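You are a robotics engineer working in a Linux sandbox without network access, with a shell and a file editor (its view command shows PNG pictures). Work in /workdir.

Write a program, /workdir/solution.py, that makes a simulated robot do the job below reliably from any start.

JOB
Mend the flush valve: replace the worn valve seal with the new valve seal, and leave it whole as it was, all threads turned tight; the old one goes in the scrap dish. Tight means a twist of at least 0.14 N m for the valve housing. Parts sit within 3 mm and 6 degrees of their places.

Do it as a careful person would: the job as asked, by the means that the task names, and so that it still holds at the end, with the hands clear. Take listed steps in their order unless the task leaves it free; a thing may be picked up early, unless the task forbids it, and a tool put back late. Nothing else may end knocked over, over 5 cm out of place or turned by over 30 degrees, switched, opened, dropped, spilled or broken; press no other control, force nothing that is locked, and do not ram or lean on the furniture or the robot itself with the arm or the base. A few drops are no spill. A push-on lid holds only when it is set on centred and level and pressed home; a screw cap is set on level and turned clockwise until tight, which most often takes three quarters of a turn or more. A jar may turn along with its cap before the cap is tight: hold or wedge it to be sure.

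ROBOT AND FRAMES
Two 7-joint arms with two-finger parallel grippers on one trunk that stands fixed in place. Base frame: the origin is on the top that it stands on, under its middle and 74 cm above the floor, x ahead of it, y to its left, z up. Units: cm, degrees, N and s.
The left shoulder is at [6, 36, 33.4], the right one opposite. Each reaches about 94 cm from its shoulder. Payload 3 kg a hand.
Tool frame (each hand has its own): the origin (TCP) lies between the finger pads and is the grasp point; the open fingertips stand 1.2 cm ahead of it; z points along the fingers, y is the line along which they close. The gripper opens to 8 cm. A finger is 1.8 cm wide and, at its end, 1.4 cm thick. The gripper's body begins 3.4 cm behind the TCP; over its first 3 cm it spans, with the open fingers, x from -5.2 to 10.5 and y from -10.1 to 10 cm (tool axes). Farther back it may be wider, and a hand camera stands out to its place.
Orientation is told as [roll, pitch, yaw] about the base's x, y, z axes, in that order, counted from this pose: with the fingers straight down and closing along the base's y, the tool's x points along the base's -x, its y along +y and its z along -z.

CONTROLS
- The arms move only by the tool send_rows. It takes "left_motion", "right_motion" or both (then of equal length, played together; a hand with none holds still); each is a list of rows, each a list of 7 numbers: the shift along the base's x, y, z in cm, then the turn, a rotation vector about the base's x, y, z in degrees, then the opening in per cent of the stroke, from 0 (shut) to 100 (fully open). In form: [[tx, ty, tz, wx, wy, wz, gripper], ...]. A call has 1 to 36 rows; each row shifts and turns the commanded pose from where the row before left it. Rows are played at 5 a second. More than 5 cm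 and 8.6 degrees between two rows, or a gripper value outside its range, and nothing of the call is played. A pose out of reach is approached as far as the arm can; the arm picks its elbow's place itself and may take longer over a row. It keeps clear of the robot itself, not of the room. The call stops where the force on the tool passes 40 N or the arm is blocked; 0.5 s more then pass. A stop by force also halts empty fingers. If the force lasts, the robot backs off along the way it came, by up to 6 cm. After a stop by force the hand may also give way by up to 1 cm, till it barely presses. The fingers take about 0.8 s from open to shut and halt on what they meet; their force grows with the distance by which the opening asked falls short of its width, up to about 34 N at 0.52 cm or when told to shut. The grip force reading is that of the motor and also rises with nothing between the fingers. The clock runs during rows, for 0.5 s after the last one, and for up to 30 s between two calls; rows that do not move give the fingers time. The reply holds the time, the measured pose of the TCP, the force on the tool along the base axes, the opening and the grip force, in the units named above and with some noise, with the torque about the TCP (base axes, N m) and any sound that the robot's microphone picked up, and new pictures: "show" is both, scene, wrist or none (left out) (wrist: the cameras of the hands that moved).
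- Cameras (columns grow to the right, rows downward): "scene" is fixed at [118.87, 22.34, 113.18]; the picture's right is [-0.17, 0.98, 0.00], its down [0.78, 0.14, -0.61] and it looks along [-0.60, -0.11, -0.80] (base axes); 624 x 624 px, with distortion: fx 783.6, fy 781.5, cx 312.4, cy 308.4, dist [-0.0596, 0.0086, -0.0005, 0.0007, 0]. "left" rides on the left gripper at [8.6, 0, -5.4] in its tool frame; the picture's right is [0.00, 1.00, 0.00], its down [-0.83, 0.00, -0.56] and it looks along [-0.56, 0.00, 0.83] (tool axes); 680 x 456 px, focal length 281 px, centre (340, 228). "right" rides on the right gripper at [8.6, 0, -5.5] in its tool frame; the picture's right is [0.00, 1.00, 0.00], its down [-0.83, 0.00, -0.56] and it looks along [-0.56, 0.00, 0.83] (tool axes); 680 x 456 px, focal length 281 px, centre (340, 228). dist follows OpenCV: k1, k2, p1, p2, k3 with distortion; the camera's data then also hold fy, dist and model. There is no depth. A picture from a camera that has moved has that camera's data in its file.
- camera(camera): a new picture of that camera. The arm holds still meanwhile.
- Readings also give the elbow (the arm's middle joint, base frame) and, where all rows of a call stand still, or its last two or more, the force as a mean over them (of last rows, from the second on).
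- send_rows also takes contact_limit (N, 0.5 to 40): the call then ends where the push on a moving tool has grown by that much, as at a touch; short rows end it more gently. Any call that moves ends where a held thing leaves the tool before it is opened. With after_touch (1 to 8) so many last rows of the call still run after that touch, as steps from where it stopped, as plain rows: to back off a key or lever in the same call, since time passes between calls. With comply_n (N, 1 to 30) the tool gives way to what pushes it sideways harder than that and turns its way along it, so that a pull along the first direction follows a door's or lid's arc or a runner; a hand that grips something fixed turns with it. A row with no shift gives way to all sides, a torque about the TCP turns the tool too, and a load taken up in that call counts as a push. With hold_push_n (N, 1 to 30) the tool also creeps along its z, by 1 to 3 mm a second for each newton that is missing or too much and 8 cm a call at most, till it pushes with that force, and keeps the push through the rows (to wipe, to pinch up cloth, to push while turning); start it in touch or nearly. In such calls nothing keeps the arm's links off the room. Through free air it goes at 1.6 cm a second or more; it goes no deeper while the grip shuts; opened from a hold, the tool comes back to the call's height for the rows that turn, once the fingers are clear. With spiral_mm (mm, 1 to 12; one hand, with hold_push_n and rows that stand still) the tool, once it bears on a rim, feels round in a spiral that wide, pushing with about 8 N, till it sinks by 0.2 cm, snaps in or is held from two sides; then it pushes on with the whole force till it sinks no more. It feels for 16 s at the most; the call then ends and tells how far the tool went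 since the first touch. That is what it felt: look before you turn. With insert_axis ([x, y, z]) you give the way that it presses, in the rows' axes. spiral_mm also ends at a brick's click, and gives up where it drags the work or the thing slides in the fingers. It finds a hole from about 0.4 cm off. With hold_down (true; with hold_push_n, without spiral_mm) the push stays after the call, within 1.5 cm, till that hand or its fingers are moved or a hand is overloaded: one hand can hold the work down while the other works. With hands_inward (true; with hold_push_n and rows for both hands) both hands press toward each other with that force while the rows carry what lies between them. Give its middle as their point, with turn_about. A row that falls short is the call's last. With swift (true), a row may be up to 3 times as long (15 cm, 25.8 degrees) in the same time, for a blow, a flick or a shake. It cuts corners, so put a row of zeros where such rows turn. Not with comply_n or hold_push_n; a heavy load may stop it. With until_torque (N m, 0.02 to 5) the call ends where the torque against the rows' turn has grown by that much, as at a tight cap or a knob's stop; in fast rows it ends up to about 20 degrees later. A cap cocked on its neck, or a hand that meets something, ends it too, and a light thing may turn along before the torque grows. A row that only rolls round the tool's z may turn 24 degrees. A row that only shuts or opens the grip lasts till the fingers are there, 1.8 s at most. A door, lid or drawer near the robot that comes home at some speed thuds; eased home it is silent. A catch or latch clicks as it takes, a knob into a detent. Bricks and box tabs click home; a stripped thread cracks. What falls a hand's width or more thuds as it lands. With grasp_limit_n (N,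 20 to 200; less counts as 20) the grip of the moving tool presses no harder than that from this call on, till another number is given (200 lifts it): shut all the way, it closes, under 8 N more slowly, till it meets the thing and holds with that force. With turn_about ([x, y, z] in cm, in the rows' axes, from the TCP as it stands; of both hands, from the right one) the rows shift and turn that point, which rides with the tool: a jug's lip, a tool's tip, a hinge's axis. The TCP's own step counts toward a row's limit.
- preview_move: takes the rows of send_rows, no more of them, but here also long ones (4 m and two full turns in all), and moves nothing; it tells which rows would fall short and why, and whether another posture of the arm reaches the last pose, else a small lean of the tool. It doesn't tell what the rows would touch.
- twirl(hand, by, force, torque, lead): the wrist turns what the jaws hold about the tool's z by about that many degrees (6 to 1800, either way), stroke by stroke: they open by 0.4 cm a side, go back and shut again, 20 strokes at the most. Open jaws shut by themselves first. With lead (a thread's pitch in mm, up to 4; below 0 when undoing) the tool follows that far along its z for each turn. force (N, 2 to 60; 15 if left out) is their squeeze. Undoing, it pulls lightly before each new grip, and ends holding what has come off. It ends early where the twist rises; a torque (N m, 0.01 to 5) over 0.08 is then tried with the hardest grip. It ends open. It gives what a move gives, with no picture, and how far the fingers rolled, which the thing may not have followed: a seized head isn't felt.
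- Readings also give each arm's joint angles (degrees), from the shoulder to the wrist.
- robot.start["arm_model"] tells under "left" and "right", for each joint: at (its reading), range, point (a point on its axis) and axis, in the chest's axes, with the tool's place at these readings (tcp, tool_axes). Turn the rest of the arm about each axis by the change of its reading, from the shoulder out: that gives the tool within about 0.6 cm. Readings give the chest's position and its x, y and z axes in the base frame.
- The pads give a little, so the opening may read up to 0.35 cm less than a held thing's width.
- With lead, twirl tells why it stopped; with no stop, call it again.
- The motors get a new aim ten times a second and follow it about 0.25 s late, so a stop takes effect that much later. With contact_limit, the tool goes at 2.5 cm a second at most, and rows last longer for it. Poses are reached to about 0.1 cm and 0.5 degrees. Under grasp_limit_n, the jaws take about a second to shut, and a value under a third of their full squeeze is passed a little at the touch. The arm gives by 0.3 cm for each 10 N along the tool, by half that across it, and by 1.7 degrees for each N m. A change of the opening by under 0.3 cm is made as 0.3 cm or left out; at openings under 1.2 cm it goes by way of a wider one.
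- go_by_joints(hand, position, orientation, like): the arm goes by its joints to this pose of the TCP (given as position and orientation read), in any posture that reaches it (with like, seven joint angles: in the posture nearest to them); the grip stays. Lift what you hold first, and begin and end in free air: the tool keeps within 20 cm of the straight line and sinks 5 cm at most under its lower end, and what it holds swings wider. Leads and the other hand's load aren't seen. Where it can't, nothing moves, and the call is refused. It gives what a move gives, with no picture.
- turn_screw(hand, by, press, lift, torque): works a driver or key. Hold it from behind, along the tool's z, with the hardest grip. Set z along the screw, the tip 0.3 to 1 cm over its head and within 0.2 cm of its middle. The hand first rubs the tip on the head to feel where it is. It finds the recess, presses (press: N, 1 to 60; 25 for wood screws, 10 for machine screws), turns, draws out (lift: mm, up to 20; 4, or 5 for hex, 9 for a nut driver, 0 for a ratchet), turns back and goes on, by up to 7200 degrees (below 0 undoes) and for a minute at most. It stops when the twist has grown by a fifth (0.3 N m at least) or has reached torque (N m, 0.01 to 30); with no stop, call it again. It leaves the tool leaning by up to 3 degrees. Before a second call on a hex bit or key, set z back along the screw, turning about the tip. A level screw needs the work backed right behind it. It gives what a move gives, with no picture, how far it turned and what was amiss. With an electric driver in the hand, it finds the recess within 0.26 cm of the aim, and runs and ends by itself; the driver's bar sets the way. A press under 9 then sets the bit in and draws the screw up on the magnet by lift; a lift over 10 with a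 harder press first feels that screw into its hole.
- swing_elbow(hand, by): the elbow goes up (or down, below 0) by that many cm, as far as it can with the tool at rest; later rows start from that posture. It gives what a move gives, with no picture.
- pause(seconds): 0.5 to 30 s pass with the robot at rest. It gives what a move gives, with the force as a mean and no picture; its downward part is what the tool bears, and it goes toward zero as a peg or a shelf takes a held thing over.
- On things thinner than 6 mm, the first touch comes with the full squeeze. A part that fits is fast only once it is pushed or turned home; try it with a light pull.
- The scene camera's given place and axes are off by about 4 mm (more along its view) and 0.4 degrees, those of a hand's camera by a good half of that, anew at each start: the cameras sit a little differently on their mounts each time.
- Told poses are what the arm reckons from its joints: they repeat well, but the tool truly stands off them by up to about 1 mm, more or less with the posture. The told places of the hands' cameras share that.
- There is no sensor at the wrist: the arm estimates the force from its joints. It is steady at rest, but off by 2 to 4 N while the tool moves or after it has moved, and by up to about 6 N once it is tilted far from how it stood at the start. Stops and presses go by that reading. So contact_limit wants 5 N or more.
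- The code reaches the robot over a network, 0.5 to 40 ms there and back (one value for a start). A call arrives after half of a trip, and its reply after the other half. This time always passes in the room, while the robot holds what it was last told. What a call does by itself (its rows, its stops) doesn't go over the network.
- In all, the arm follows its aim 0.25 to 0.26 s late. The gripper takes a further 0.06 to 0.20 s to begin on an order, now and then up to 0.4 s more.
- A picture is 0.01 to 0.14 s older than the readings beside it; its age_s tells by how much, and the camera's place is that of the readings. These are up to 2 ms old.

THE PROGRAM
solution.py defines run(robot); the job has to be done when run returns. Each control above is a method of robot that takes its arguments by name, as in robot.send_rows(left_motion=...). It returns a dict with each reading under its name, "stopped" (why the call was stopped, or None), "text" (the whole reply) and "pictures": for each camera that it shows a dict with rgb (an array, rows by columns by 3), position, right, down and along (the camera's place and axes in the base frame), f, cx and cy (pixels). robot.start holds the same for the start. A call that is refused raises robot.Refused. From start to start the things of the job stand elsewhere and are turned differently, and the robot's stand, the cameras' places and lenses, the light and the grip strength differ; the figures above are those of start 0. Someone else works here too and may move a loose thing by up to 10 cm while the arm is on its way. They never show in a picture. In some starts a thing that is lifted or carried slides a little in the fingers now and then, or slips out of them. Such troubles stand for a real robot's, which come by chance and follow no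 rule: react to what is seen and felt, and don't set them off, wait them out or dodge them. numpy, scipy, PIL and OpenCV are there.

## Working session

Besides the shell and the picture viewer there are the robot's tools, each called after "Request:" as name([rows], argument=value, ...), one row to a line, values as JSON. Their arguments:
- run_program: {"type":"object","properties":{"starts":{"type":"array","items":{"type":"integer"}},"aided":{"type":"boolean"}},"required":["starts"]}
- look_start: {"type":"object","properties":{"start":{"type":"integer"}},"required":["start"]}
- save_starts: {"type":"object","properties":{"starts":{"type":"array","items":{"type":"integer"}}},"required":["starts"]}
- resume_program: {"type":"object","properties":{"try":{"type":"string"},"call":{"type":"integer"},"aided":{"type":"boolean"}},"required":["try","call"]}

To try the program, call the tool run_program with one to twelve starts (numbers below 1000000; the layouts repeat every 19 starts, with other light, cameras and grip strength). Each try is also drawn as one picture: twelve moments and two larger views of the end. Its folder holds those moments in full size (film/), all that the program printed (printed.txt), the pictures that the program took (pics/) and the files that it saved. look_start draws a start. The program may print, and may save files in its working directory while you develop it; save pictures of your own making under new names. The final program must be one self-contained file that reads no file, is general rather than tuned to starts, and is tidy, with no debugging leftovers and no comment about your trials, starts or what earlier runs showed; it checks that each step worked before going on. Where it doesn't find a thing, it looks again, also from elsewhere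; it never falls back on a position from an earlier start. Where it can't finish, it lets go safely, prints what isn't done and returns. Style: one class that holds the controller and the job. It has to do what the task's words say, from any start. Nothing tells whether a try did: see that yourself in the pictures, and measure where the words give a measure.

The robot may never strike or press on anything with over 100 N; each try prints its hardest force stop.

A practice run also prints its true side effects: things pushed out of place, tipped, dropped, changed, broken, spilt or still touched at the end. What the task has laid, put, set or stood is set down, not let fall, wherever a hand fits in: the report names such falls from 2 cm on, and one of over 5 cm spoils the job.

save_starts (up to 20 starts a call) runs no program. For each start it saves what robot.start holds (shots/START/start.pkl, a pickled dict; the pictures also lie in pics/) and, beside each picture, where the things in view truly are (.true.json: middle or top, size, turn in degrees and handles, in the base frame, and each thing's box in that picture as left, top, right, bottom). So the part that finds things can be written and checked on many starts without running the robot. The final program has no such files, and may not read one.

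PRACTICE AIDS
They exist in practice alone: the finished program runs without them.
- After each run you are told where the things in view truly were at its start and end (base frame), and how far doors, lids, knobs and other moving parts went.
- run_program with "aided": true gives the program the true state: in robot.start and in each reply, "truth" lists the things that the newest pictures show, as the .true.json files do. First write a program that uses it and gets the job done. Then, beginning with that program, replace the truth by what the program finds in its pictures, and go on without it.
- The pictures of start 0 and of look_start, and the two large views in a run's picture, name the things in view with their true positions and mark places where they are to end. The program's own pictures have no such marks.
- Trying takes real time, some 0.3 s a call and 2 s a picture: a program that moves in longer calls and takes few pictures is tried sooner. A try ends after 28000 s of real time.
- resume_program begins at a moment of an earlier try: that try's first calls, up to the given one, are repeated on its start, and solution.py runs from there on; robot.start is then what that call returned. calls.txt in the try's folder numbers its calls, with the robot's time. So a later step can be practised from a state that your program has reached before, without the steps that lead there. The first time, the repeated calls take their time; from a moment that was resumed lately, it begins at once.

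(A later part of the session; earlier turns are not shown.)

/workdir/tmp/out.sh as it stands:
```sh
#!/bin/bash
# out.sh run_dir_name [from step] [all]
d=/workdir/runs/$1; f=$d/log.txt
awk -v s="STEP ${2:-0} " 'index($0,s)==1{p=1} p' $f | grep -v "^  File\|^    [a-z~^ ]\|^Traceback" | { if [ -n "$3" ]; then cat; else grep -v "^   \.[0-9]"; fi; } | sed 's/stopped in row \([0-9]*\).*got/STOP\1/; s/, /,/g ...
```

```bash
cd /workdir; for s in 1 2 7 14 5 15; do echo == $s; grep -n "Setback\|REFUSED\|POSTURE\|^STEP" runs/032_start$s/log.txt | cut -c1-170 | grep -v "STEP" | head -24; done; W=220 tmp/out.sh 032_start5 1 all | head -70
```

```text
== 1
193:  POSTURE right [ -24.4  -41.6  -23.8  134.1  -15.8   85.  -101.4] -> [   3.  -14.   44.  148. -140.    2.  -25.]
234:  POSTURE right [   9.1   -8.4   39.3  149.2 -140.8    8.4  -25.8] -> [32. 55. 14. 71. 44. 48. 79.]
257:  POSTURE left [-35.5 -38.9 -16.3 134.5 -10.1  83.4 -32.2] -> [ 58.  16.  16. 130.  -8.  34. -25.]
273:  POSTURE left [ 56.8  15.8  17.3 130.8  -7.5  34.4 -25.4] -> [-34. -16.  89. 141.  24.  41. -41.]
279:  POSTURE left [-33.8 -14.6  88.5 141.4  22.4  41.1 -39.1] -> [-34. -16.  89. 141.  24.  41. -41.]
284:  POSTURE left [-33.5 -14.2  88.3 142.   22.5  40.  -39.2] -> [-34. -16.  89. 141.  24.  41. -41.]
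289:  POSTURE left [-34.9 -13.6  89.5 141.3  21.3  40.8 -38.4] -> [-34. -16.  89. 141.  24.  41. -41.]
294:  POSTURE left [-33.1 -14.2  87.7 141.7  22.7  40.6 -39.6] -> [-34. -17.  89. 141.  26.  42. -57.]
== 2
28:  POSTURE right [ 46.9   4.4  33.7 135.1  69.6  38.1  63.9] -> [-14. -19.   6. 155.  26.  84.  23.]
50:  POSTURE left [-59.9 -37.    1.7 134.7   1.1  82.3 -43.6] -> [ 53.  38.  22.  83. -15.  63. -33.]
210:  POSTURE left [-23.6 -41.8 -24.6 134.  -16.   85.3 -40.9] -> [ 68.  27.   4. 107.  75.  16.  87.]
224:Setback: the left hand has missed the worn seal
241:Setback: the left hand has missed the worn seal
258:Setback: the left hand has missed the worn seal
342:Setback: no hand gets to work at the seal
363:Setback: no hand gets to work at the seal
384:Setback: no hand gets to work at the seal
407:  POSTURE left [ 11.6 -59.5 -42.4 131.1 -35.9  98.7 -19.2] -> [ -7.  10.  69. 149. 160. -29. -25.]
426:  POSTURE left [ -8.3  13.2  72.8 148.6 154.5 -30.3 -18.7] -> [  33.   53.   53.   79.  -43.   69. -113.]
437:Setback: no hand gets to work at the valve
438:Setback: no hand gets to work at the valve
== 7
219:Setback: the left hand was stopped on its way: stopped in row 6 (left hand): the force on the tool changed by as much as was asked; the commanded pose now lies on the
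227:Setback: the left hand was stopped on its way: stopped in row 6 (left hand): the force on the tool changed by as much as was asked; the commanded pose now lies on the
235:Setback: the left hand was stopped on its way: stopped in row 6 (left hand): the force on the tool changed by as much as was asked; the commanded pose now lies on the
273:Setback: the seal does not go on the rod
275:  POSTURE right [  2.2  -1.6  21.3 145.   -7.7  29.   37.9] -> [-63. -27.  90. 144.  47.  37. -33.]
288:Setback: the right hand was stopped at its work: stopped in row 5 (right hand): the force on the tool passed its limit at 50 N (the readings are from after the stop);
304:Setback: the seal does not go on the rod
319:Setback: the seal does not go on the rod
335:Setback: the seal does not go on the rod
== 14
241:  POSTURE right [-12.2   7.1  45.7 134.7  -7.6  40.6 -32.3] -> [-39. -20.  82. 144.  30.  43. -57.]
246:  POSTURE right [-33.8 -13.1  77.  144.6  19.7  40.5 -49.9] -> [-39. -20.  82. 144.  30.  43. -57.]
251:  POSTURE right [-32.9 -13.7  76.3 145.1  20.8  39.9 -50.5] -> [-39. -20.  82. 144.  30.  43. -57.]
256:  POSTURE right [-33.6 -13.1  76.8 144.6  19.8  40.5 -49.9] -> [-39. -20.  82. 144.  30.  43. -57.]
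313:  POSTURE right [-79.1   5.5 120.1 145.7  -8.1  37.  -14.4] -> [-63. -37.   4. 135.   2.  82.  15.]
== 5
17:  POSTURE right [ -8.7 -47.5 -33.7 133.4 -24.1  88.8 -32.6] -> [  -7.   25.   88.  143.  -68.   16. -137.]
19:  POSTURE right [ -8.7 -47.5 -33.7 133.4 -24.1  88.8 -32.6] -> [  -7.   25.   88.  143.  -68.   16. -137.]
37:  POSTURE right [  -7.7   22.8   88.5  143.8  -64.9   13.8 -139.4] -> [ 21. -21. -10. 154. -22.  73. -25.]
53:Setback: the right hand was stopped on its way: stopped in row 6 (right hand): the force on the tool changed by as much as was asked; the commanded pose now lies on th
59:Setback: the right hand was stopped on its way: stopped in row 6 (right hand): the force on the tool changed by as much as was asked; the commanded pose now lies on th
65:Setback: the right hand was stopped on its way: stopped in row 6 (right hand): the force on the tool changed by as much as was asked; the commanded pose now lies on th
71:Setback: the right hand was stopped on its way: stopped in row 6 (right hand): the force on the tool changed by as much as was asked; the commanded pose now lies on th
77:Setback: the right hand was stopped on its way: stopped in row 6 (right hand): the force on the tool changed by as much as was asked; the commanded pose now lies on th
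== 15
36:  POSTURE right [ 27.  -21.3  -8.9 156.5  -4.8  44.7 -51.3] -> [-26.  23.  -1. 128.  53. 109.  23.]
171:  POSTURE left [ 42.4  31.8  21.3  83.9 -11.8  66.9 -54.2] -> [ 71.  59. -50.  61.  43.  77. -97.]
185:  POSTURE left [ 68.5  56.9 -44.9  61.5  37.5  75.5 -95.7] -> [ 59.  32.  -1.  87.   0.  61. -57.]
261:  POSTURE left [ 48.7  19.9  21.9 128.9  69.9  35.8  51.2] -> [ 56. -39. -80. 165. -39.  87.  23.]
269:  POSTURE left [ 54.2 -35.2 -77.3 165.4 -36.4  84.4  20.3] -> [ 56. -39. -80. 165. -39.  87.  23.]
274:  POSTURE left [ 54.2 -35.3 -77.3 165.4 -36.4  84.4  20.3] -> [ 56. -39. -80. 165. -39.  87.  23.]
279:  POSTURE left [ 54.2 -35.3 -77.3 165.4 -36.4  84.4  20.3] -> [ 56. -39. -80. 165. -39.  87.  23.]
284:  POSTURE left [ 54.2 -35.3 -77.3 165.4 -36.4  84.4  20.3] -> [-55. -13.  38. 167.   4.  72.  -9.]
301:  POSTURE left [-55.6 -13.8  38.8 166.9   4.3  72.1  -9.8] -> [ -0.   8.  61. 149. -16.  76.  -1.]
535:Setback: the button does not go on the rod
548:Setback: the button does not hold
561:Setback: the button does not go on the rod
578:  POSTURE right [  31.1  -13.6  -12.3  157.6   -6.1   35.8 -170.3] -> [  77.  -36.  -59.  153.  -39.   55. -177.]
592:  POSTURE right [  74.7  -34.3  -57.1  153.5  -36.7   52.9 -178.4] -> [  55.    9.   20.  123.   -4.   48. -185.]
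STEP 1 pull the button off call 17 t 32.8
 POSTURE right [ -8.7 -47.5 -33.7 133.4 -24.1 88.8 -32.6] -> [ -7. 25. 88. 143. -68. 16. -137.]
 -> [ -8.7 -47.5 -33.7 133.4 -24.1 88.8 -32.6]
 POSTURE right [ -8.7 -47.5 -33.7 133.4 -24.1 88.8 -32.6] -> [ -7. 25. 88. 143. -68. 16. -137.]
 .18 48s r 2 p[25.01,-65.98,45.99] o[-0.1,-0.1,0.1] f[-0.2,0.8,-0.7] tz-0.07 w8.0 
 .19 49s r 0 {'like': [-17,-33,0,137,-26,49,-49]} p[49.0,-53.98,49.29] o[-34.7,4.0,42.7] f[1.5,1.2,1.0] tz-0.18 w8.0 
 .20 51s r 0 {'like': [-26,-19,33,141,-28,9,-65]} p[61.18,-25.94,40.92] o[-46.8,15.1,95.0] f[2.1,2.1,0.9] tz-0.2 w8.0 
 .21 52s r 0 {'like': [-9,-4,59,128,-35,1,-85]} p[42.73,16.43,42.15] o[-47.1,27.2,159.1] f[2.0,0.6,0.1] tz0.08 w8.0 
 .22 55s r 0 {'like': [-53,15,108,151,-74,-19,-116]} p[19.54,11.16,30.58] o[-30.0,43.3,-125.8] f[0.6,0.2,-1.0] tz-0.14 w8.0 
 .23 57s r 0 {'like': [-7,25,88,143,-68,16,-137]} p[6.65,16.53,23.64] o[0.1,30.0,-84.9] f[-0.1,-0.8,-1.3] tz-0.09 w8.0 
 .24 58s r 2 p[6.63,16.54,23.53] o[0.0,30.1,-84.9] f[1.2,-0.9,0.1] tz0.03 w8.0 
 -> [ -6.8 25.7 88.2 142.9 -69.4 16.5 -136.2]
 spot#25 valve 2 [ 6.81 16.59 0. ] 76.4 err [0.01 0.09 0. ] yaw -104.0 tilt 0
 .26 59s r 2 p[6.64,16.53,23.52] o[0.0,30.0,-84.9] f[1.1,-1.0,0.1] tz0.04 w8.0 
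 .27 60s r 5 p[6.82,16.46,17.32] o[0.0,30.1,-84.5] f[-1.1,-0.1,0.0] tz-0.13 w8.0 
 spot#28 valve 2 [ 6.84 16.65 0. ] 76.0 err [0.04 0.15 0. ] yaw -104.0 tilt 0
 .29 62s r 3 p[6.91,16.47,16.31] o[0.0,30.1,-85.0] f[-1.1,-0.1,1.0] tz0.03 w8.0 
 .30 64s r 11 {'contact_limit': 8} p[6.83,16.55,12.22] o[-0.1,29.7,-84.9] f[-1.2,-0.7,-0.1] tz-0.09 w8.0 
 .31 66s r 4 {'contact_limit': 7} p[6.88,16.47,11.56] o[-0.1,29.7,-85.0] f[0.3,-0.7,0.5] tz0.11 w8.0 
 .32 68s r 2 p[6.84,16.47,11.57] o[-0.3,30.1,-85.0] f[-1.0,0.0,-1.1] tz-0.07 w5.54 
 .33 70s r 8 p[6.84,16.38,23.52] o[-0.3,30.0,-85.0] f[-0.9,-0.8,-4.9] tz-0.4 w5.54 
 POSTURE right [ -7.7 22.8 88.5 143.8 -64.9 13.8 -139.4] -> [ 21. -21. -10. 154. -22. 73. -25.]
 .34 71s r 2 p[6.83,16.39,23.52] o[-0.3,30.0,-85.0] f[-0.8,-0.7,-4.8] tz-0.4 w5.54 
 .35 73s r 0 {'like': [-17,53,100,143,-86,37,-105]} p[10.04,16.19,29.21] o[-20.2,30.4,-120.6] f[-0.9,-0.5,-5.1] tz-0.35 w5.54 
 .36 74s r 0 {'like': [-26,83,111,142,-107,60,-70]} p[24.4,14.94,39.82] o[-48.0,23.3,-174.3] f[-0.7,-0.1,-4.6] tz-0.22 w5.54 
 .37 76s r 0 {'like': [-9,48,94,120,-77,72,-32]} p[29.74,18.02,29.35] o[-20.4,13.3,143.9] f[-0.1,0.1,-3.5] tz-0.09 w5.54 
 .38 78s r 0 {'like': [8,14,76,99,-46,85,6]} p[29.62,18.43,44.85] o[-32.6,4.3,84.3] f[1.0,0.8,-3.5] tz-0.14 w5.53 
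 .39 81s r 0 {'like': [10,-17,29,114,-27,76,-42]} p[48.88,-9.74,50.78] o[-28.2,20.2,80.7] f[1.6,1.5,-3.8] tz-0.19 w5.53 
 .40 83s r 0 {'like': [13,-47,-18,129,-7,68,-90]} p[44.24,-44.24,59.09] o[-28.8,-6.1,88.8] f[1.7,0.7,-3.7] tz-0.06 w5.49 
 .41 85s r 0 {'like': [9,-20,3,146,-31,63,-95]} p[46.47,-34.94,30.07] o[15.1,23.9,126.0] f[0.8,0.3,-2.8] tz-0.16 w5.49 
 .42 86s r 0 {'like': [5,-17,20,149,-51,71,-78]} p[45.1,-32.99,28.99] o[32.4,46.1,144.1] f[2.9,2.0,-2.4] tz-0.26 w5.49 
 .43 88s r 0 {'like': [22,-32,-6,130,-20,107,-33]} p[36.16,-35.86,45.49] o[-0.6,30.3,48.8] f[0.4,0.1,-3.5] tz-0.15 w5.49 
 .44 90s r 7 p[36.13,-35.87,23.62] o[-0.1,30.0,49.1] f[-0.3,0.4,-3.0] tz-0.1 w5.49 
 -> [ 19.6 -21.2 -8.8 154.4 -21.8 72.9 -25.7]
 check#45 valve [ 35.98 -35.96 12.05] up [ 0. -0.] err [0.38 0.74 1.45] yaw -150 34.0 tilt 14
 .46 92s r 6 p[36.08,-35.89,14.5] o[-0.1,30.1,49.1] f[0.3,-0.5,-3.4] tz-0.12 w5.49 
 .47 94s r 6 {'contact_limit': 8} p[36.19,-35.9,12.93] o[-0.1,30.0,49.1] f[0.3,0.7,-2.1] tz-0.07 w5.49 STOP6
Setback: the right hand was stopped on its way: STOP6
 .48 97s r 13 p[36.13,-35.88,30.52] o[-0.1,30.1,49.1] f[-0.3,-0.3,-3.4] tz-0.24 w5.49 
 .49 104s r 6 p[36.2,-35.89,23.66] o[-0.2,30.0,34.1] f[-1.0,0.3,-3.7] tz-0.05 w5.49 
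 check#50 valve [ 36.05 -35.95 12.09] up [-0. -0.] err [0.55 0.55 1.49] yaw -165 19.0 tilt 14
 .51 106s r 6 p[36.11,-35.86,14.52] o[-0.2,30.0,34.1] f[-0.4,0.1,-3.4] tz-0.06 w5.49 
 .52 107s r 6 {'contact_limit': 8} p[36.12,-35.97,12.94] o[-0.5,30.2,33.8] f[0.0,-0.2,-3.7] tz-0.16 w5.49 STOP6
Setback: the right hand was stopped on its way: STOP6
 .53 110s r 13 p[36.16,-35.92,30.55] o[-0.5,30.3,33.8] f[-0.2,0.4,-4.0] tz-0.3 w5.49 
 .54 117s r 5 p[36.13,-35.98,23.6] o[-0.5,30.0,18.8] f[-0.7,0.5,-3.8] tz-0.08 w5.49 
 check#55 valve [ 35.98 -36.05 12.03] up [-0. 0.] err [0.68 0.35 1.43] yaw 180 3.0 tilt 14
 .56 119s r 6 p[36.28,-36.06,14.53] o[0.1,30.2,19.1] f[-0.8,-0.3,-3.8] tz-0.1 w5.49 
 .57 120s r 6 {'contact_limit': 8} p[36.09,-35.96,12.93] o[-0.5,30.1,18.8] f[-1.3,-0.1,-2.6] tz-0.02 w5.49 STOP6
Setback: the right hand was stopped on its way: STOP6
 .58 124s r 13 p[36.11,-35.98,30.55] o[-0.5,30.1,18.8] f[-1.0,-0.1,-4.8] tz-0.23 w5.49 
 .59 130s r 5 p[36.25,-35.95,23.63] o[-0.1,30.3,4.0] f[-0.7,0.2,-4.7] tz-0.12 w5.49 
 check#60 valve [ 36.02 -35.91 12.06] up [ 0. -0.] err [0.72 0.19 1.46] yaw 165 -12.0 tilt 14
 .61 132s r 6 p[36.12,-35.99,14.55] o[-0.6,30.1,3.7] f[-0.9,-0.6,-2.8] tz-0.03 w5.49 
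 .62 134s r 6 {'contact_limit': 8} p[36.18,-36.07,12.93] o[-0.6,30.1,3.7] f[-1.1,-1.1,-2.7] tz-0.16 w5.49 STOP6
Setback: the right hand was stopped on its way: STOP6
 .63 137s r 13 p[36.14,-36.05,30.52] o[-0.6,30.1,3.7] f[-1.0,0.8,-4.8] tz-0.26 w5.49 
 .64 143s r 5 p[36.23,-36.0,23.58] o[0.0,30.2,4.0] f[0.2,-1.3,-4.5] tz-0.09 w5.49 
 check#65 valve [ 36.02 -35.95 12.01] up [ 0. -0.] err [0.72 0.25 1.41] yaw 165 -12.0 tilt 14
 .66 145s r 6 p[36.19,-35.99,14.59] o[-0.5,30.0,3.8] f[-1.2,-0.9,-2.3] tz-0.06 w5.49 
 .67 146s r 6 {'contact_limit': 8} p[36.11,-35.99,12.91] o[-0.5,30.1,3.8] f[-1.0,-0.4,-2.8] tz-0.05 w5.49 STOP6
Setback: the right hand was stopped on its way: STOP6
 .68 150s r 13 p[36.06,-35.95,30.56] o[-0.5,30.1,3.8] f[-2.0,-1.1,-5.0] tz-0.25 w5.49 
FAILED pull the button off
END ('valve',array([ 35.2,-36.2, 17.6]),-12.0,13) ('seal',array([19.9,40.4, 0.4]),-77.0,0) ('housing',array([ 35.3,-36.1, 20.5]),-12.0,13) ('button',array([ 36.7,-35.9, 30.6]),-12.0,13) ('dish',array([ 17.9,-19.9, 0. ]),
71 149.8 s camera
```

```bash
cd /workdir && sed -n 236,266p runs/032_start14/log.txt | cut -c1-170; echo; W=200 tmp/out.sh 032_start2 4 all | head -62
```

```text
   .223 385s r 7  p[53.07, -37.66, 13.94] o[-0.1, 0.2, 45.2] f[1.1, -1.7, -0.6] tz0.02 w3.51 
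   .224 388s r 15  p[48.29, -7.8, 19.51] o[0.1, -0.1, 71.4] f[0.9, -1.7, 1.7] tz0.19 w3.51 
  check#225 seal [48.24 -7.82 18.01] up [-0.   -0.01] err [-0.16  0.08  0.01] yaw 26 143.0 tilt 0
  spot#225 valve 2 NOT FOUND (array([39.7, -5.9,  0. ]), 107.0, 0)
  spot#225 valve 14 [39.64 -5.87  0.  ] 107.0 err [-0.06  0.03  0.  ] yaw 107.0 tilt 0
  POSTURE right [-12.2   7.1  45.7 134.7  -7.6  40.6 -32.3] -> [-39. -20.  82. 144.  30.  43. -57.]
   .226 391s r 8  p[48.34, -7.81, 47.52] o[0.1, 0.1, 71.2] f[1.9, -0.1, 0.1] tz-0.02 w3.51 
   .227 392s r 0 {'like': [-22, -34, 49, 117, 25, 87, -57]} p[39.64, -5.87, 47.47] o[-0.1, 0.1, 77.2] f[1.0, -0.6, 2.1] tz0.15 w3.51 
   .228 394s r 8  p[39.7, -5.8, 19.48] o[0.1, 0.4, 77.5] f[1.3, -1.4, 1.4] tz0.11 w3.51 
  -> [-33.8 -13.1  77.  144.6  19.7  40.5 -49.9]
  POSTURE right [-33.8 -13.1  77.  144.6  19.7  40.5 -49.9] -> [-39. -20.  82. 144.  30.  43. -57.]
   .229 396s r 9  p[39.73, -5.87, 47.5] o[0.2, 0.5, 77.2] f[1.9, -1.2, 1.4] tz0.05 w3.51 
   .230 397s r 0 {'like': [-22, -34, 49, 117, 25, 87, -57]} p[39.73, -5.86, 47.49] o[0.1, 0.5, 77.2] f[1.8, -1.0, 1.4] tz0.05 w3.51 
   .231 399s r 8  p[39.62, -5.85, 19.51] o[-0.2, -0.1, 77.4] f[1.1, -0.2, 1.1] tz0.22 w3.51 
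  -> [-32.9 -13.7  76.3 145.1  20.8  39.9 -50.5]
  POSTURE right [-32.9 -13.7  76.3 145.1  20.8  39.9 -50.5] -> [-39. -20.  82. 144.  30.  43. -57.]
   .232 401s r 8  p[39.61, -5.86, 47.49] o[-0.2, 0.0, 77.2] f[0.4, -0.1, 1.7] tz0.06 w3.51 
   .233 402s r 0 {'like': [-22, -34, 49, 117, 25, 87, -57]} p[39.61, -5.87, 47.49] o[-0.2, 0.0, 77.2] f[0.6, -0.1, 1.8] tz0.07 w3.51 
   .234 404s r 8  p[39.7, -5.81, 19.52] o[0.1, 0.3, 77.4] f[0.7, -1.7, 0.5] tz0.17 w3.51 
  -> [-33.6 -13.1  76.8 144.6  19.8  40.5 -49.9]
  POSTURE right [-33.6 -13.1  76.8 144.6  19.8  40.5 -49.9] -> [-39. -20.  82. 144.  30.  43. -57.]
   .235 406s r 8  p[39.7, -5.88, 47.51] o[0.2, 0.4, 77.1] f[-0.4, -0.5, -0.5] tz-0.02 w3.51 
   .236 407s r 0 {'like': [-22, -34, 49, 117, 25, 87, -57]} p[39.72, -5.88, 47.49] o[0.1, 0.4, 77.1] f[-0.4, -0.4, -0.5] tz-0.02 w3.51 
   .237 409s r 8  p[39.6, -5.78, 19.48] o[-0.1, 0.0, 77.3] f[1.8, -0.5, 0.9] tz0.19 w3.51 
  -> [-33.  -13.5  76.4 145.   20.6  40.  -50.3]
   .238 411s r 6  p[39.7, -5.82, 19.54] o[-0.2, 0.3, 62.2] f[1.6, -1.2, 0.3] tz0.1 w3.51 
  check#239 seal [39.66 -5.82 18.05] up [-0.  0.] err [-0.04  0.08 -0.05] yaw 17 134.0 tilt 0
  spot#239 valve 2 [39.71 -5.96  0.  ] 107.1 err [ 0.01 -0.06  0.  ] yaw 107.0 tilt 0
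   .240 413s r 7  p[39.72, -5.93, 16.92] o[0.0, 0.0, 62.3] f[2.2, -0.7, 0.8] tz0.14 w3.51 
   .241 414s r 3  p[39.81, -5.95, 16.15] o[0.4, 0.2, 62.3] f[1.3, 0.0, 0.7] tz0.16 w3.51 
   .242 415s r 2  p[39.74, -6.03, 15.68] o[-0.2, 0.4, 62.3] f[0.8, 0.3, 1.1] tz0.17 w3.51 

STEP 4 pull the worn seal off call 192 t 316.0
 .193 320s l 16 p[24.94,65.97,45.97] o[-0.1,0.0,0.2] f[-1.0,0.7,0.0] tz0.0 w3.38 
 .194 325s r 20 p[34.59,-43.2,21.97] o[36.7,90.0,-38.5] f[-5.7,1.0,-0.7] tz-0.4 w7.19 
 spot#195 valve 2 [ 31.38 -31.21 0. ] 127.2 err [-0.12 0.39 0. ] yaw -53.0 tilt 0
 POSTURE left [-23.6 -41.8 -24.6 134. -16. 85.3 -40.9] -> [ 68. 27. 4. 107. 75. 16. 87.]
 .196 326s l 2 p[24.94,65.98,45.97] o[-0.1,0.0,0.2] f[-1.7,0.7,-0.3] tz0.02 w3.38 
 .197 328s l 0 {'like': [24,-11,-13,121,24,52,29]} p[60.05,21.1,43.78] o[-28.2,0.1,30.6] f[-2.1,2.4,0.2] tz-0.09 w3.38 
 .198 331s l 0 {'like': [71,20,0,109,64,19,100]} p[31.35,-31.04,28.93] o[-0.1,44.8,85.0] f[-0.5,1.0,2.8] tz0.16 w3.38 
 .199 332s l 3 p[31.46,-30.94,22.56] o[-0.1,44.9,84.9] f[-2.5,0.0,1.7] tz0.26 w3.38 
 -> [ 67.5 26.5 4. 107.3 74.6 15.9 87.2]
 spot#200 valve 2 [ 31.45 -31.81 0. ] 126.8 err [-0.05 -0.21 0. ] yaw -53.0 tilt 0
 .201 334s l 2 p[31.45,-30.95,22.56] o[-0.1,44.9,84.9] f[-2.6,-0.2,1.7] tz0.26 w6.17 
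 .202 335s l 4 p[31.46,-31.58,16.79] o[0.1,45.3,85.0] f[-0.6,0.9,3.1] tz0.29 w6.17 
 spot#203 valve 2 [ 31.47 -31.78 0. ] 126.7 err [-0.03 -0.18 0. ] yaw -53.0 tilt 0
 .204 336s l 2 p[31.42,-31.59,15.8] o[0.1,45.3,85.0] f[-0.3,0.6,2.6] tz0.25 w6.17 
 .205 341s l 24 {'contact_limit': 8} p[31.52,-31.61,5.46] o[0.1,44.9,85.0] f[-1.1,-0.3,2.6] tz0.25 w6.17 
 .206 342s l 3 {'contact_limit': 7} p[31.52,-31.61,4.84] o[0.2,44.8,85.1] f[-1.3,-0.2,1.8] tz0.2 w6.17 
 .207 344s l 2 p[31.43,-31.63,4.84] o[0.2,44.9,85.1] f[-0.1,-0.3,1.3] tz0.15 w4.75 
Setback: the left hand has missed the worn seal
 .208 345s l 2 p[31.43,-31.63,4.84] o[0.2,44.9,85.1] f[-0.9,-0.2,1.3] tz0.16 w8.0 
 .209 348s l 11 p[31.42,-31.57,19.05] o[0.2,44.8,85.1] f[-1.4,0.3,-0.4] tz0.18 w8.0 
 .210 356s l 36 p[45.27,56.34,43.35] o[-0.2,11.0,65.8] f[-0.5,-0.9,-0.3] tz-0.03 w8.0 
 .211 359s l 12 p[25.01,66.03,46.19] o[-0.3,0.3,60.0] f[-0.8,-0.5,-0.1] tz0.03 w8.0 
 .212 361s r 4 p[34.53,-43.37,22.0] o[31.3,90.0,-43.8] f[-7.3,0.5,-1.6] tz-0.56 w7.19 
 spot#213 valve 2 [ 31.36 -31.19 0. ] 127.2 err [-0.14 0.41 0. ] yaw -53.0 tilt 0
 .214 368s l 36 p[48.05,-15.3,35.66] o[0.2,38.0,81.5] f[-0.8,0.3,1.1] tz0.0 w8.0 
 .215 371s l 10 p[31.4,-30.98,22.44] o[0.4,44.6,85.3] f[-0.9,0.1,0.8] tz0.08 w8.0 
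 spot#216 valve 2 [ 31.48 -31.8 0. ] 126.8 err [-0.02 -0.2 0. ] yaw -53.0 tilt 0
 .217 372s l 2 p[31.4,-30.97,22.44] o[0.4,44.6,85.3] f[-0.9,0.1,0.5] tz0.06 w6.2 
 .218 374s l 4 p[31.54,-31.61,16.8] o[0.3,45.1,85.2] f[-1.3,0.9,1.1] tz0.14 w6.2 
 spot#219 valve 2 [ 31.45 -31.8 0. ] 126.8 err [-0.05 -0.2 0. ] yaw -53.0 tilt 0
 .220 375s l 3 p[31.43,-31.58,15.76] o[-0.4,44.9,84.7] f[-2.3,-0.1,2.2] tz0.31 w6.2 
 .221 380s l 24 {'contact_limit': 8} p[31.4,-31.6,5.46] o[-0.5,45.0,84.6] f[-2.2,0.4,1.6] tz0.27 w6.2 
 .222 381s l 3 {'contact_limit': 7} p[31.47,-31.57,4.82] o[0.2,45.1,85.1] f[-1.9,0.4,1.8] tz0.24 w6.2 
 .223 383s l 2 p[31.48,-31.57,4.82] o[0.1,45.1,85.0] f[-2.0,0.5,2.0] tz0.24 w4.75 
Setback: the left hand has missed the worn seal
 .224 384s l 2 p[31.48,-31.56,4.81] o[0.1,45.1,85.0] f[-1.8,0.2,1.8] tz0.25 w8.0 
 .225 387s l 11 p[31.48,-31.57,19.05] o[0.2,45.0,85.1] f[-1.7,-0.2,1.2] tz0.15 w8.0 
 .226 395s l 36 p[45.27,56.42,43.29] o[0.0,10.9,66.2] f[-0.5,-0.3,-0.3] tz0.04 w8.0 
 .227 398s l 12 p[24.96,66.02,46.22] o[-0.1,0.0,60.3] f[0.7,0.1,-0.5] tz0.03 w8.0 
 .228 399s r 4 p[34.56,-43.35,21.99] o[30.8,90.0,-43.8] f[-5.9,-0.2,-1.1] tz-0.3 w7.19 
 spot#229 valve 2 [ 31.43 -31.19 0. ] 127.3 err [-0.17 0.41 0. ] yaw -53.0 tilt 0
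 .230 407s l 36 p[48.1,-15.32,35.66] o[-0.2,38.3,81.4] f[-0.4,1.2,1.6] tz0.04 w8.0 
 .231 410s l 10 p[31.5,-30.98,22.38] o[-0.1,45.0,85.0] f[-1.7,0.7,0.8] tz0.17 w8.0 
 spot#232 valve 2 [ 31.49 -31.82 0. ] 126.9 err [-0.11 -0.22 0. ] yaw -53.0 tilt 0
 .233 411s l 2 p[31.49,-30.97,22.38] o[-0.1,45.0,85.0] f[-1.8,0.9,0.9] tz0.18 w6.2 
 .234 413s l 4 p[31.5,-31.62,16.83] o[-0.1,45.0,84.9] f[-1.4,1.2,1.6] tz0.12 w6.2 
 spot#235 valve 2 [ 31.49 -31.78 0. ] 126.8 err [-0.11 -0.18 0. ] yaw -53.0 tilt 0
 .236 414s l 3 p[31.49,-31.6,15.82] o[-0.1,45.0,85.0] f[-2.3,0.9,2.6] tz0.31 w6.2 
 .237 419s l 24 {'contact_limit': 8} p[31.53,-31.65,5.47] o[-0.2,45.1,84.9] f[-2.1,0.1,2.1] tz0.16 w6.2 
 .238 420s l 3 {'contact_limit': 7} p[31.54,-31.5,4.85] o[0.5,45.1,85.3] f[-2.1,-0.4,2.8] tz0.33 w6.2 
 .239 422s l 2 p[31.44,-31.51,4.85] o[0.4,45.1,85.2] f[-1.3,-0.1,2.9] tz0.18 w4.75 
Setback: the left hand has missed the worn seal
 .240 423s l 2 p[31.45,-31.5,4.84] o[0.4,45.1,85.2] f[-1.1,0.0,2.7] tz0.21 w8.0 
 .241 426s l 11 p[31.49,-31.45,19.08] o[0.5,45.1,85.3] f[-2.3,0.8,-0.4] tz0.18 w8.0 
 .242 434s l 36 p[45.18,56.35,43.26] o[0.0,10.7,66.2] f[-1.1,0.4,1.0] tz-0.02 w8.0 
 .243 437s l 12 p[25.03,65.96,46.12] o[0.1,-0.2,60.1] f[1.4,1.0,-1.1] tz0.05 w8.0 
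 .244 438s r 4 p[34.64,-43.45,21.99] o[32.0,90.0,-43.2] f[-5.0,0.7,-1.6] tz-0.32 w7.19 
 spot#245 valve 2 [ 31.35 -31.18 0. ] 127.4 err [-0.15 0.32 0. ] yaw -53.0 tilt 0
 .246 446s l 36 p[47.96,-15.34,35.65] o[-0.4,38.2,81.3] f[-1.8,0.8,1.1] tz0.14 w8.0 
 .247 449s l 10 p[31.32,-30.94,22.37] o[0.0,45.1,85.0] f[-1.9,-0.1,1.7] tz0.25 w8.0 
 spot#248 valve 2 [ 31.47 -31.78 0. ] 126.9 err [-0.03 -0.28 0. ] yaw -53.0 tilt 0
```

```bash
cd /workdir && W=200 tmp/out.sh 032_start2 6 all | grep -v "^ \.[0-9]* [0-9]*s r 0" | cut -c1-150 | head -130
```

```text
STEP 6 put the new seal on call 297 t 536.5
 .298 542s l 25 p[25.01,65.92,46.1] o[-0.2,0.4,0.0] f[-0.1,0.3,-0.7] tz0.07 w5.93 
 .299 550s r 36 p[52.23,9.81,30.82] o[0.2,-15.2,121.9] f[-0.3,-1.9,0.5] tz0.18 w2.31 
 .300 554s r 16 p[22.83,36.46,13.98] o[0.0,-20.0,164.9] f[-1.7,0.9,2.5] tz0.18 w2.31 
 spot#301 seal 2 [22.67 36.42 0.4 ] 0.0 err [-0.03 0.12 0. ] yaw -78.0 tilt 0
 .302 556s r 2 p[22.84,36.46,13.98] o[0.0,-19.9,164.9] f[-1.6,0.8,2.5] tz0.19 w6.21 
 .303 557s r 6 p[22.77,36.44,4.8] o[0.0,-20.0,164.9] f[-1.8,0.3,1.9] tz0.27 w6.21 
 spot#304 seal 2 [22.72 36.4 0.4 ] 0.0 err [0.02 0.1 0. ] yaw -78.0 tilt 0
 .305 558s r 3 p[22.82,36.36,3.77] o[0.0,-20.0,164.9] f[-1.7,-0.3,1.2] tz0.07 w6.21 
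 .306 560s r 4 {'contact_limit': 8} p[22.83,36.33,2.47] o[0.0,-20.0,164.9] f[-2.5,0.5,2.9] tz0.31 w6.21 
 .307 561s r 4 {'contact_limit': 7} p[22.82,36.42,1.86] o[0.0,-19.9,165.4] f[-1.7,0.4,2.4] tz0.47 w6.21 
 .308 563s r 2 p[22.82,36.42,1.86] o[0.0,-19.9,165.4] f[-1.7,0.4,2.1] tz0.49 w3.56 
 learn#309 seal [22.6 36.6 0.4] up [-0. 0.] err [ 0.1 0.1 -0. ] yaw 0 -87.0 tilt 0
 .310 565s r 7 p[22.83,36.39,13.81] o[0.0,-19.9,165.4] f[-2.8,0.3,0.6] tz0.25 w3.56 
 .311 578s r 18 p[21.2,13.6,13.47] o[-0.1,-19.8,-134.5] f[-1.3,1.0,1.0] tz0.3 w3.56 
 check#312 seal [21.03 13.62 12.08] up [-0. -0.] err [0.03 0.32 0.08] yaw 60 -26.0 tilt 0
 .313 580s r 6 p[21.2,13.51,4.39] o[0.0,-20.0,-134.5] f[-1.3,-0.2,1.2] tz0.3 w3.56 
 .314 582s r 6 {'contact_limit': 8} p[21.19,13.49,2.45] o[0.0,-20.0,-134.5] f[-0.3,-0.7,0.8] tz0.46 w3.56 
 .315 584s r 14 {'contact_limit': 5} p[21.16,13.53,1.44] o[0.0,-20.0,-134.6] f[0.3,0.7,1.9] tz0.29 w3.56 STOP9
 .316 586s r 2 p[21.16,13.53,1.44] o[0.0,-20.0,-134.6] f[0.1,1.1,1.6] tz0.26 w5.55 
 .317 587s r 7 p[21.16,13.48,13.52] o[0.0,-20.0,-134.6] f[-0.8,-0.4,0.1] tz0.08 w5.56 
 spot#318 seal 2 [20.83 13.33 0. ] 60.0 err [-0.07 0.13 0. ] yaw -27.0 tilt 0
Setback: no hand gets to work at the seal
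 .319 589s r 5 p[21.14,13.47,18.95] o[0.0,-20.0,-134.6] f[-0.7,-0.2,0.2] tz0.24 w5.56 
 .320 592s r 7 p[20.87,13.37,13.44] o[-0.2,-0.1,-120.0] f[-0.6,-0.9,0.2] tz0.17 w5.56 
 spot#321 seal 2 [20.84 13.35 0. ] 60.0 err [-0.06 0.15 0. ] yaw -27.0 tilt 0
 .322 593s r 2 p[20.82,13.38,13.43] o[0.1,0.1,-120.1] f[0.1,-1.6,-0.7] tz0.2 w6.16 
 .323 595s r 6 p[20.82,13.32,4.37] o[0.1,0.1,-120.1] f[-2.3,-1.2,3.1] tz0.3 w6.16 
 spot#324 seal 2 [20.84 13.4 0. ] 60.0 err [-0.06 0.2 0. ] yaw -27.0 tilt 0
 .325 596s r 2 p[20.82,13.46,3.39] o[0.1,0.1,-120.1] f[-1.1,-0.2,0.8] tz0.32 w6.16 
 .326 597s r 4 {'contact_limit': 8} p[20.86,13.41,2.09] o[0.1,0.1,-120.1] f[-2.1,0.7,1.4] tz0.29 w6.16 
 .327 598s r 4 {'contact_limit': 7} p[20.84,13.38,1.42] o[0.0,0.1,-119.6] f[-2.3,0.8,1.5] tz0.04 w6.16 
 .328 600s r 2 p[20.85,13.38,1.43] o[0.1,0.1,-119.6] f[-1.6,0.3,1.8] tz0.04 w3.59 
 learn#329 seal [20.52 12.95 0. ] up [ 0. -0.] err [-0.08 0.15 0. ] yaw 60 -10.0 tilt 1
 .330 602s r 7 p[20.81,13.36,13.44] o[0.1,0.1,-119.6] f[-0.4,1.4,-0.8] tz-0.08 w3.59 
 .331 610s r 4 p[21.31,13.93,13.39] o[0.1,0.1,-119.6] f[-1.8,-0.4,-0.1] tz0.08 w3.59 
 check#332 seal [20.94 13.53 11.94] up [ 0. -0.] err [-0.16 0.23 -0.06] yaw 60 -10.0 tilt 1
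 .333 611s r 6 p[21.33,13.92,4.44] o[0.0,0.1,-119.6] f[-1.9,-1.6,2.5] tz0.39 w3.59 
 .334 613s r 6 {'contact_limit': 8} p[21.42,13.89,2.41] o[0.1,0.1,-119.6] f[-2.1,-0.1,0.1] tz0.4 w3.59 
 .335 615s r 14 {'contact_limit': 5} p[21.42,13.91,1.42] o[0.1,0.1,-119.6] f[-1.9,0.4,1.7] tz0.34 w3.59 STOP9
 .336 617s r 2 p[21.42,13.91,1.41] o[0.1,0.1,-119.6] f[-1.8,0.3,1.5] tz0.34 w5.59 
 .337 619s r 7 p[21.42,13.92,13.41] o[0.1,0.1,-119.6] f[-1.2,1.3,1.0] tz0.07 w5.59 
 spot#338 seal 2 [21.07 13.45 0. ] 60.0 err [-0.13 0.15 0. ] yaw -10.0 tilt 0
Setback: no hand gets to work at the seal
 .339 620s r 5 p[21.41,13.92,19.05] o[0.0,0.1,-119.6] f[-1.4,-2.0,1.3] tz0.01 w5.59 
 .340 622s r 5 p[21.05,13.4,13.41] o[0.1,0.0,-120.1] f[-1.6,-1.8,1.0] tz0.29 w5.59 
 spot#341 seal 2 [21.06 13.45 0. ] 60.0 err [-0.14 0.15 0. ] yaw -10.0 tilt 0
 .342 624s r 2 p[21.05,13.4,13.42] o[0.1,0.0,-120.1] f[-1.6,-1.8,1.2] tz0.26 w6.19 
 .343 625s r 6 p[21.1,13.52,4.42] o[0.1,0.0,-120.1] f[-1.2,-0.7,1.6] tz0.2 w6.19 
 spot#344 seal 2 [21.08 13.49 0. ] 60.0 err [-0.12 0.19 0. ] yaw -10.0 tilt 0
 .345 627s r 3 p[21.1,13.45,3.39] o[-0.3,-0.4,-120.1] f[-0.8,0.4,2.1] tz0.18 w6.19 
 .346 628s r 4 {'contact_limit': 8} p[21.05,13.48,2.01] o[0.1,0.0,-120.1] f[-2.5,0.8,0.2] tz0.36 w6.19 
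 .347 629s r 3 {'contact_limit': 7} p[21.05,13.47,1.47] o[0.1,0.0,-120.1] f[-2.2,-2.1,1.6] tz0.39 w6.19 
 .348 631s r 2 p[21.09,13.48,1.48] o[0.1,0.0,-119.7] f[-1.4,-2.6,0.1] tz0.3 w3.56 
 learn#349 seal [21.04 13.57 0. ] up [0. 0.] err [-0.06 0.17 0. ] yaw 60 -12.0 tilt 0
 .350 633s r 7 p[21.12,13.47,13.43] o[0.1,0.3,-119.7] f[-2.3,-0.8,0.2] tz0.01 w3.56 
 .351 640s r 4 p[21.01,13.44,13.55] o[0.1,0.3,-119.7] f[-1.4,-0.5,0.9] tz-0.02 w3.56 
 check#352 seal [20.91 13.54 12.02] up [-0. -0.] err [-0.09 0.14 -0.08] yaw 60 -12.0 tilt 0
 .353 641s r 6 p[21.13,13.35,4.55] o[0.0,-0.3,-119.7] f[-1.6,-1.0,1.0] tz0.18 w3.56 
 .354 643s r 6 {'contact_limit': 8} p[21.11,13.4,2.51] o[0.0,-0.4,-119.7] f[-1.2,-1.4,2.1] tz0.28 w3.56 
 .355 645s r 14 {'contact_limit': 5} p[21.14,13.4,1.47] o[0.1,0.3,-119.7] f[-1.9,0.8,1.2] tz0.3 w3.56 STOP9
 .356 646s r 2 p[21.14,13.4,1.46] o[0.1,0.3,-119.7] f[-2.1,0.6,1.0] tz0.28 w5.56 
 .357 648s r 7 p[21.07,13.38,13.51] o[0.1,0.3,-119.8] f[-1.1,0.9,0.1] tz0.01 w5.56 
 spot#358 seal 2 [21.06 13.44 0. ] 60.0 err [-0.04 0.14 0. ] yaw -12.0 tilt 0
Setback: no hand gets to work at the seal
 .359 650s r 5 p[21.12,13.42,18.95] o[0.1,0.3,-119.7] f[-1.0,-0.7,-0.2] tz0.21 w5.56 
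 .360 652s r 5 p[21.03,13.46,13.42] o[0.2,-0.1,-120.2] f[0.1,-0.1,1.1] tz0.37 w5.56 
 spot#361 seal 2 [21.05 13.46 0. ] 60.0 err [-0.05 0.16 0. ] yaw -12.0 tilt 0
 .362 654s r 2 p[21.03,13.46,13.42] o[0.2,-0.1,-120.2] f[0.0,-0.3,1.2] tz0.37 w6.16 
 .363 655s r 6 p[21.09,13.41,4.4] o[0.0,0.0,-119.8] f[-2.0,-0.3,0.7] tz0.13 w6.16 
 spot#364 seal 2 [21.07 13.5 0. ] 60.0 err [-0.03 0.2 0. ] yaw -12.0 tilt 0
 .365 656s r 3 p[21.07,13.51,3.4] o[0.0,0.0,-119.8] f[-1.5,-1.1,-1.0] tz0.26 w6.16 
 .366 658s r 5 {'contact_limit': 8} p[21.08,13.51,2.1] o[0.0,0.0,-120.3] f[-2.5,-1.3,1.3] tz0.2 w6.16 
 .367 659s r 4 {'contact_limit': 7} p[21.05,13.54,1.43] o[0.0,0.0,-120.3] f[-0.8,-0.3,1.2] tz0.3 w6.16 
 .368 661s r 2 p[21.05,13.55,1.45] o[0.0,0.0,-119.9] f[0.0,-0.2,1.3] tz0.14 w3.56 
 learn#369 seal [20.94 13.55 0. ] up [0. 0.] err [-0.06 0.15 0. ] yaw 60 -12.0 tilt 0
 .370 662s r 7 p[21.01,13.5,13.43] o[0.0,0.0,-119.9] f[-2.6,-1.4,1.7] tz0.18 w3.56 
 .371 669s r 4 p[21.12,13.53,13.48] o[0.0,0.0,-119.8] f[-3.2,-0.6,1.7] tz0.09 w3.56 
 check#372 seal [21.01 13.52 12. ] up [0. 0.] err [-0.09 0.22 -0.1 ] yaw 60 -12.0 tilt 0
 .373 671s r 6 p[21.16,13.51,4.43] o[0.0,0.0,-119.8] f[-2.8,-0.5,-0.9] tz0.29 w3.56 
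 .374 673s r 6 {'contact_limit': 8} p[21.08,13.54,2.5] o[0.0,0.0,-119.8] f[-1.1,-1.2,0.5] tz0.2 w3.56 
 .375 675s r 14 {'contact_limit': 5} p[21.13,13.54,1.43] o[0.0,0.0,-119.8] f[-2.0,0.2,0.8] tz0.15 w3.56 STOP10
 .376 676s r 2 p[21.13,13.54,1.42] o[0.0,0.0,-119.8] f[-1.9,0.0,0.7] tz0.12 w5.56 
 .377 678s r 7 p[21.11,13.5,13.39] o[0.0,0.0,-119.8] f[-0.9,-0.2,0.4] tz0.19 w5.56 
 spot#378 seal 2 [21. 13.5 0. ] 60.1 err [-0.1 0.1 0. ] yaw -12.0 tilt 0
 .379 686s r 36 p[24.97,-65.97,46.14] o[-0.1,0.1,59.9] f[-1.9,0.4,0.5] tz0.22 w5.56 
 .380 687s r 1 p[24.97,-65.97,46.18] o[-0.1,0.1,60.0] f[-1.5,0.2,0.6] tz0.21 w5.56 
 POSTURE left [ 11.6 -59.5 -42.4 131.1 -35.9 98.7 -19.2] -> [ -7. 10. 69. 149. 160. -29. -25.]
 .381 688s l 2 p[25.01,65.95,46.1] o[-0.2,0.4,0.0] f[-0.1,0.5,-0.6] tz0.01 w5.93 
 .382 690s l 0 {'like': [11,-42,-1,149,0,78,-17]} p[36.64,30.25,37.86] o[-1.9,4.0,-27.3] f[-0.9,1.0,0.0] tz0.05 w5.93 
 .383 692s l 0 {'like': [11,-25,40,167,36,57,-14]} p[21.52,14.14,15.58] o[-10.9,19.3,-35.8] f[-1.4,-0.7,0.6] tz-0.02 w5.93 
 .384 693s l 0 {'like': [5,-13,50,161,78,28,-18]} p[29.4,5.09,15.66] o[-26.7,2.7,-3.6] f[-2.5,1.8,0.9] tz0.1 w5.93 
 .385 695s l 0 {'like': [-1,-1,60,155,119,0,-21]} p[32.3,8.39,13.9] o[-25.9,1.8,37.9] f[-0.1,-0.7,1.6] tz0.16 w5.93 
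 .386 697s l 0 {'like': [-7,10,69,149,160,-29,-25]} p[20.98,13.52,13.51] o[-0.2,0.1,75.1] f[-0.2,-0.3,-1.6] tz-0.02 w5.93 
 .387 698s l 2 p[20.98,13.51,13.36] o[0.1,-0.3,75.1] f[-0.9,0.0,-0.9] tz-0.02 w5.93 
 -> [ -6.9 11. 70.1 148.9 158.2 -29.3 -22.7]
 spot#388 seal 2 [21.13 13.11 0. ] 60.1 err [ 0.03 -0.29 0. ] yaw -12.0 tilt 0
 .389 699s l 2 p[20.98,13.51,13.36] o[0.1,-0.3,75.1] f[-0.9,0.2,-0.7] tz-0.03 w6.23 
 .390 700s l 6 p[21.16,13.06,4.48] o[0.2,0.3,75.2] f[-1.3,0.3,0.3] tz0.09 w6.23 
 spot#391 seal 2 [21.07 13.04 0. ] 60.1 err [-0.03 -0.36 0. ] yaw -12.0 tilt 0
 .392 702s l 3 p[21.07,13.05,3.36] o[-0.2,0.1,75.2] f[-0.9,1.8,0.0] tz0.05 w6.23 
 .393 703s l 4 {'contact_limit': 8} p[21.08,13.03,2.06] o[0.0,-0.2,74.9] f[-1.1,0.4,0.5] tz0.06 w6.23 
 .394 704s l 4 {'contact_limit': 7} p[21.1,13.02,1.47] o[0.0,-0.2,74.9] f[-0.7,0.4,2.0] tz0.17 w6.23 
 .395 706s l 2 p[21.1,13.04,1.47] o[0.0,-0.2,74.9] f[-0.6,0.1,1.5] tz0.18 w3.69 
 learn#396 seal [21.05 13.03 0. ] up [ 0. -0.] err [-0.05 -0.37 0. ] yaw 60 -12.0 tilt 0
 .397 708s l 7 p[21.03,13.06,13.41] o[0.3,-0.2,74.9] f[-0.9,0.4,-1.0] tz0.02 w3.69 
 POSTURE left [ -8.3 13.2 72.8 148.6 154.5 -30.3 -18.7] -> [ 33. 53. 53. 79. -43. 69. -113.]
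 .398 709s l 2 p[21.03,13.05,13.41] o[0.2,-0.2,74.9] f[-1.0,0.6,-1.1] tz0.03 w3.69 
 .399 711s l 0 {'like': [6,19,64,142,103,5,-34]} p[25.15,-7.96,13.52] o[-35.7,8.6,1.9] f[-0.3,1.3,0.3] tz0.01 w3.69 
 .400 713s l 0 {'like': [20,24,54,136,52,39,-50]} p[10.66,-14.83,14.99] o[-49.0,-6.7,-73.5] f[-2.0,-1.0,0.2] tz-0.08 w3.69 
 .401 715s l 0 {'like': [17,38,51,107,16,44,-66]} p[29.36,-25.47,21.21] o[-21.7,-33.8,-108.3] f[-2.9,0.7,-0.5] tz0.17 w3.69 
 .402 718s l 0 {'like': [40,46,57,55,-37,94,-120]} p[31.48,-31.73,40.42] o[-0.1,-0.4,156.9] f[-2.7,0.1,-0.6] tz-0.03 w3.69 
 .403 720s l 7 p[31.39,-31.74,19.52] o[0.2,-0.1,156.4] f[-1.2,0.3,0.1] tz0.0 w3.69 
 -> [ 33.9 52. 51.3 79.6 -41.3 68. -113.9]
 check#404 seal [ 31.3 -31.85 18.04] up [-0. 0.] err [-0. -0.15 -0.06] yaw 142 70.0 tilt 0
 spot#404 valve 2 NOT FOUND (array([ 24.5,-32.4, 0. ]),-44.0,0)
 spot#404 valve 14 [ 24.5 -32.35 0. ] 135.2 err [0. 0.05 0. ] yaw -44.0 tilt 0
Setback: no hand gets to work at the valve
Setback: no hand gets to work at the valve
FAILED put the new seal on
END ('valve',array([ 24.5,-32.4, 0. ]),-44.0,0) ('seal',array([ 31.3,-31.7, 18.1]),70.0,0) ('worn seal',array([ 20.2,-15.1, 0.4]),-69.0,0) ('plunger',
407 719.8 s camera
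```

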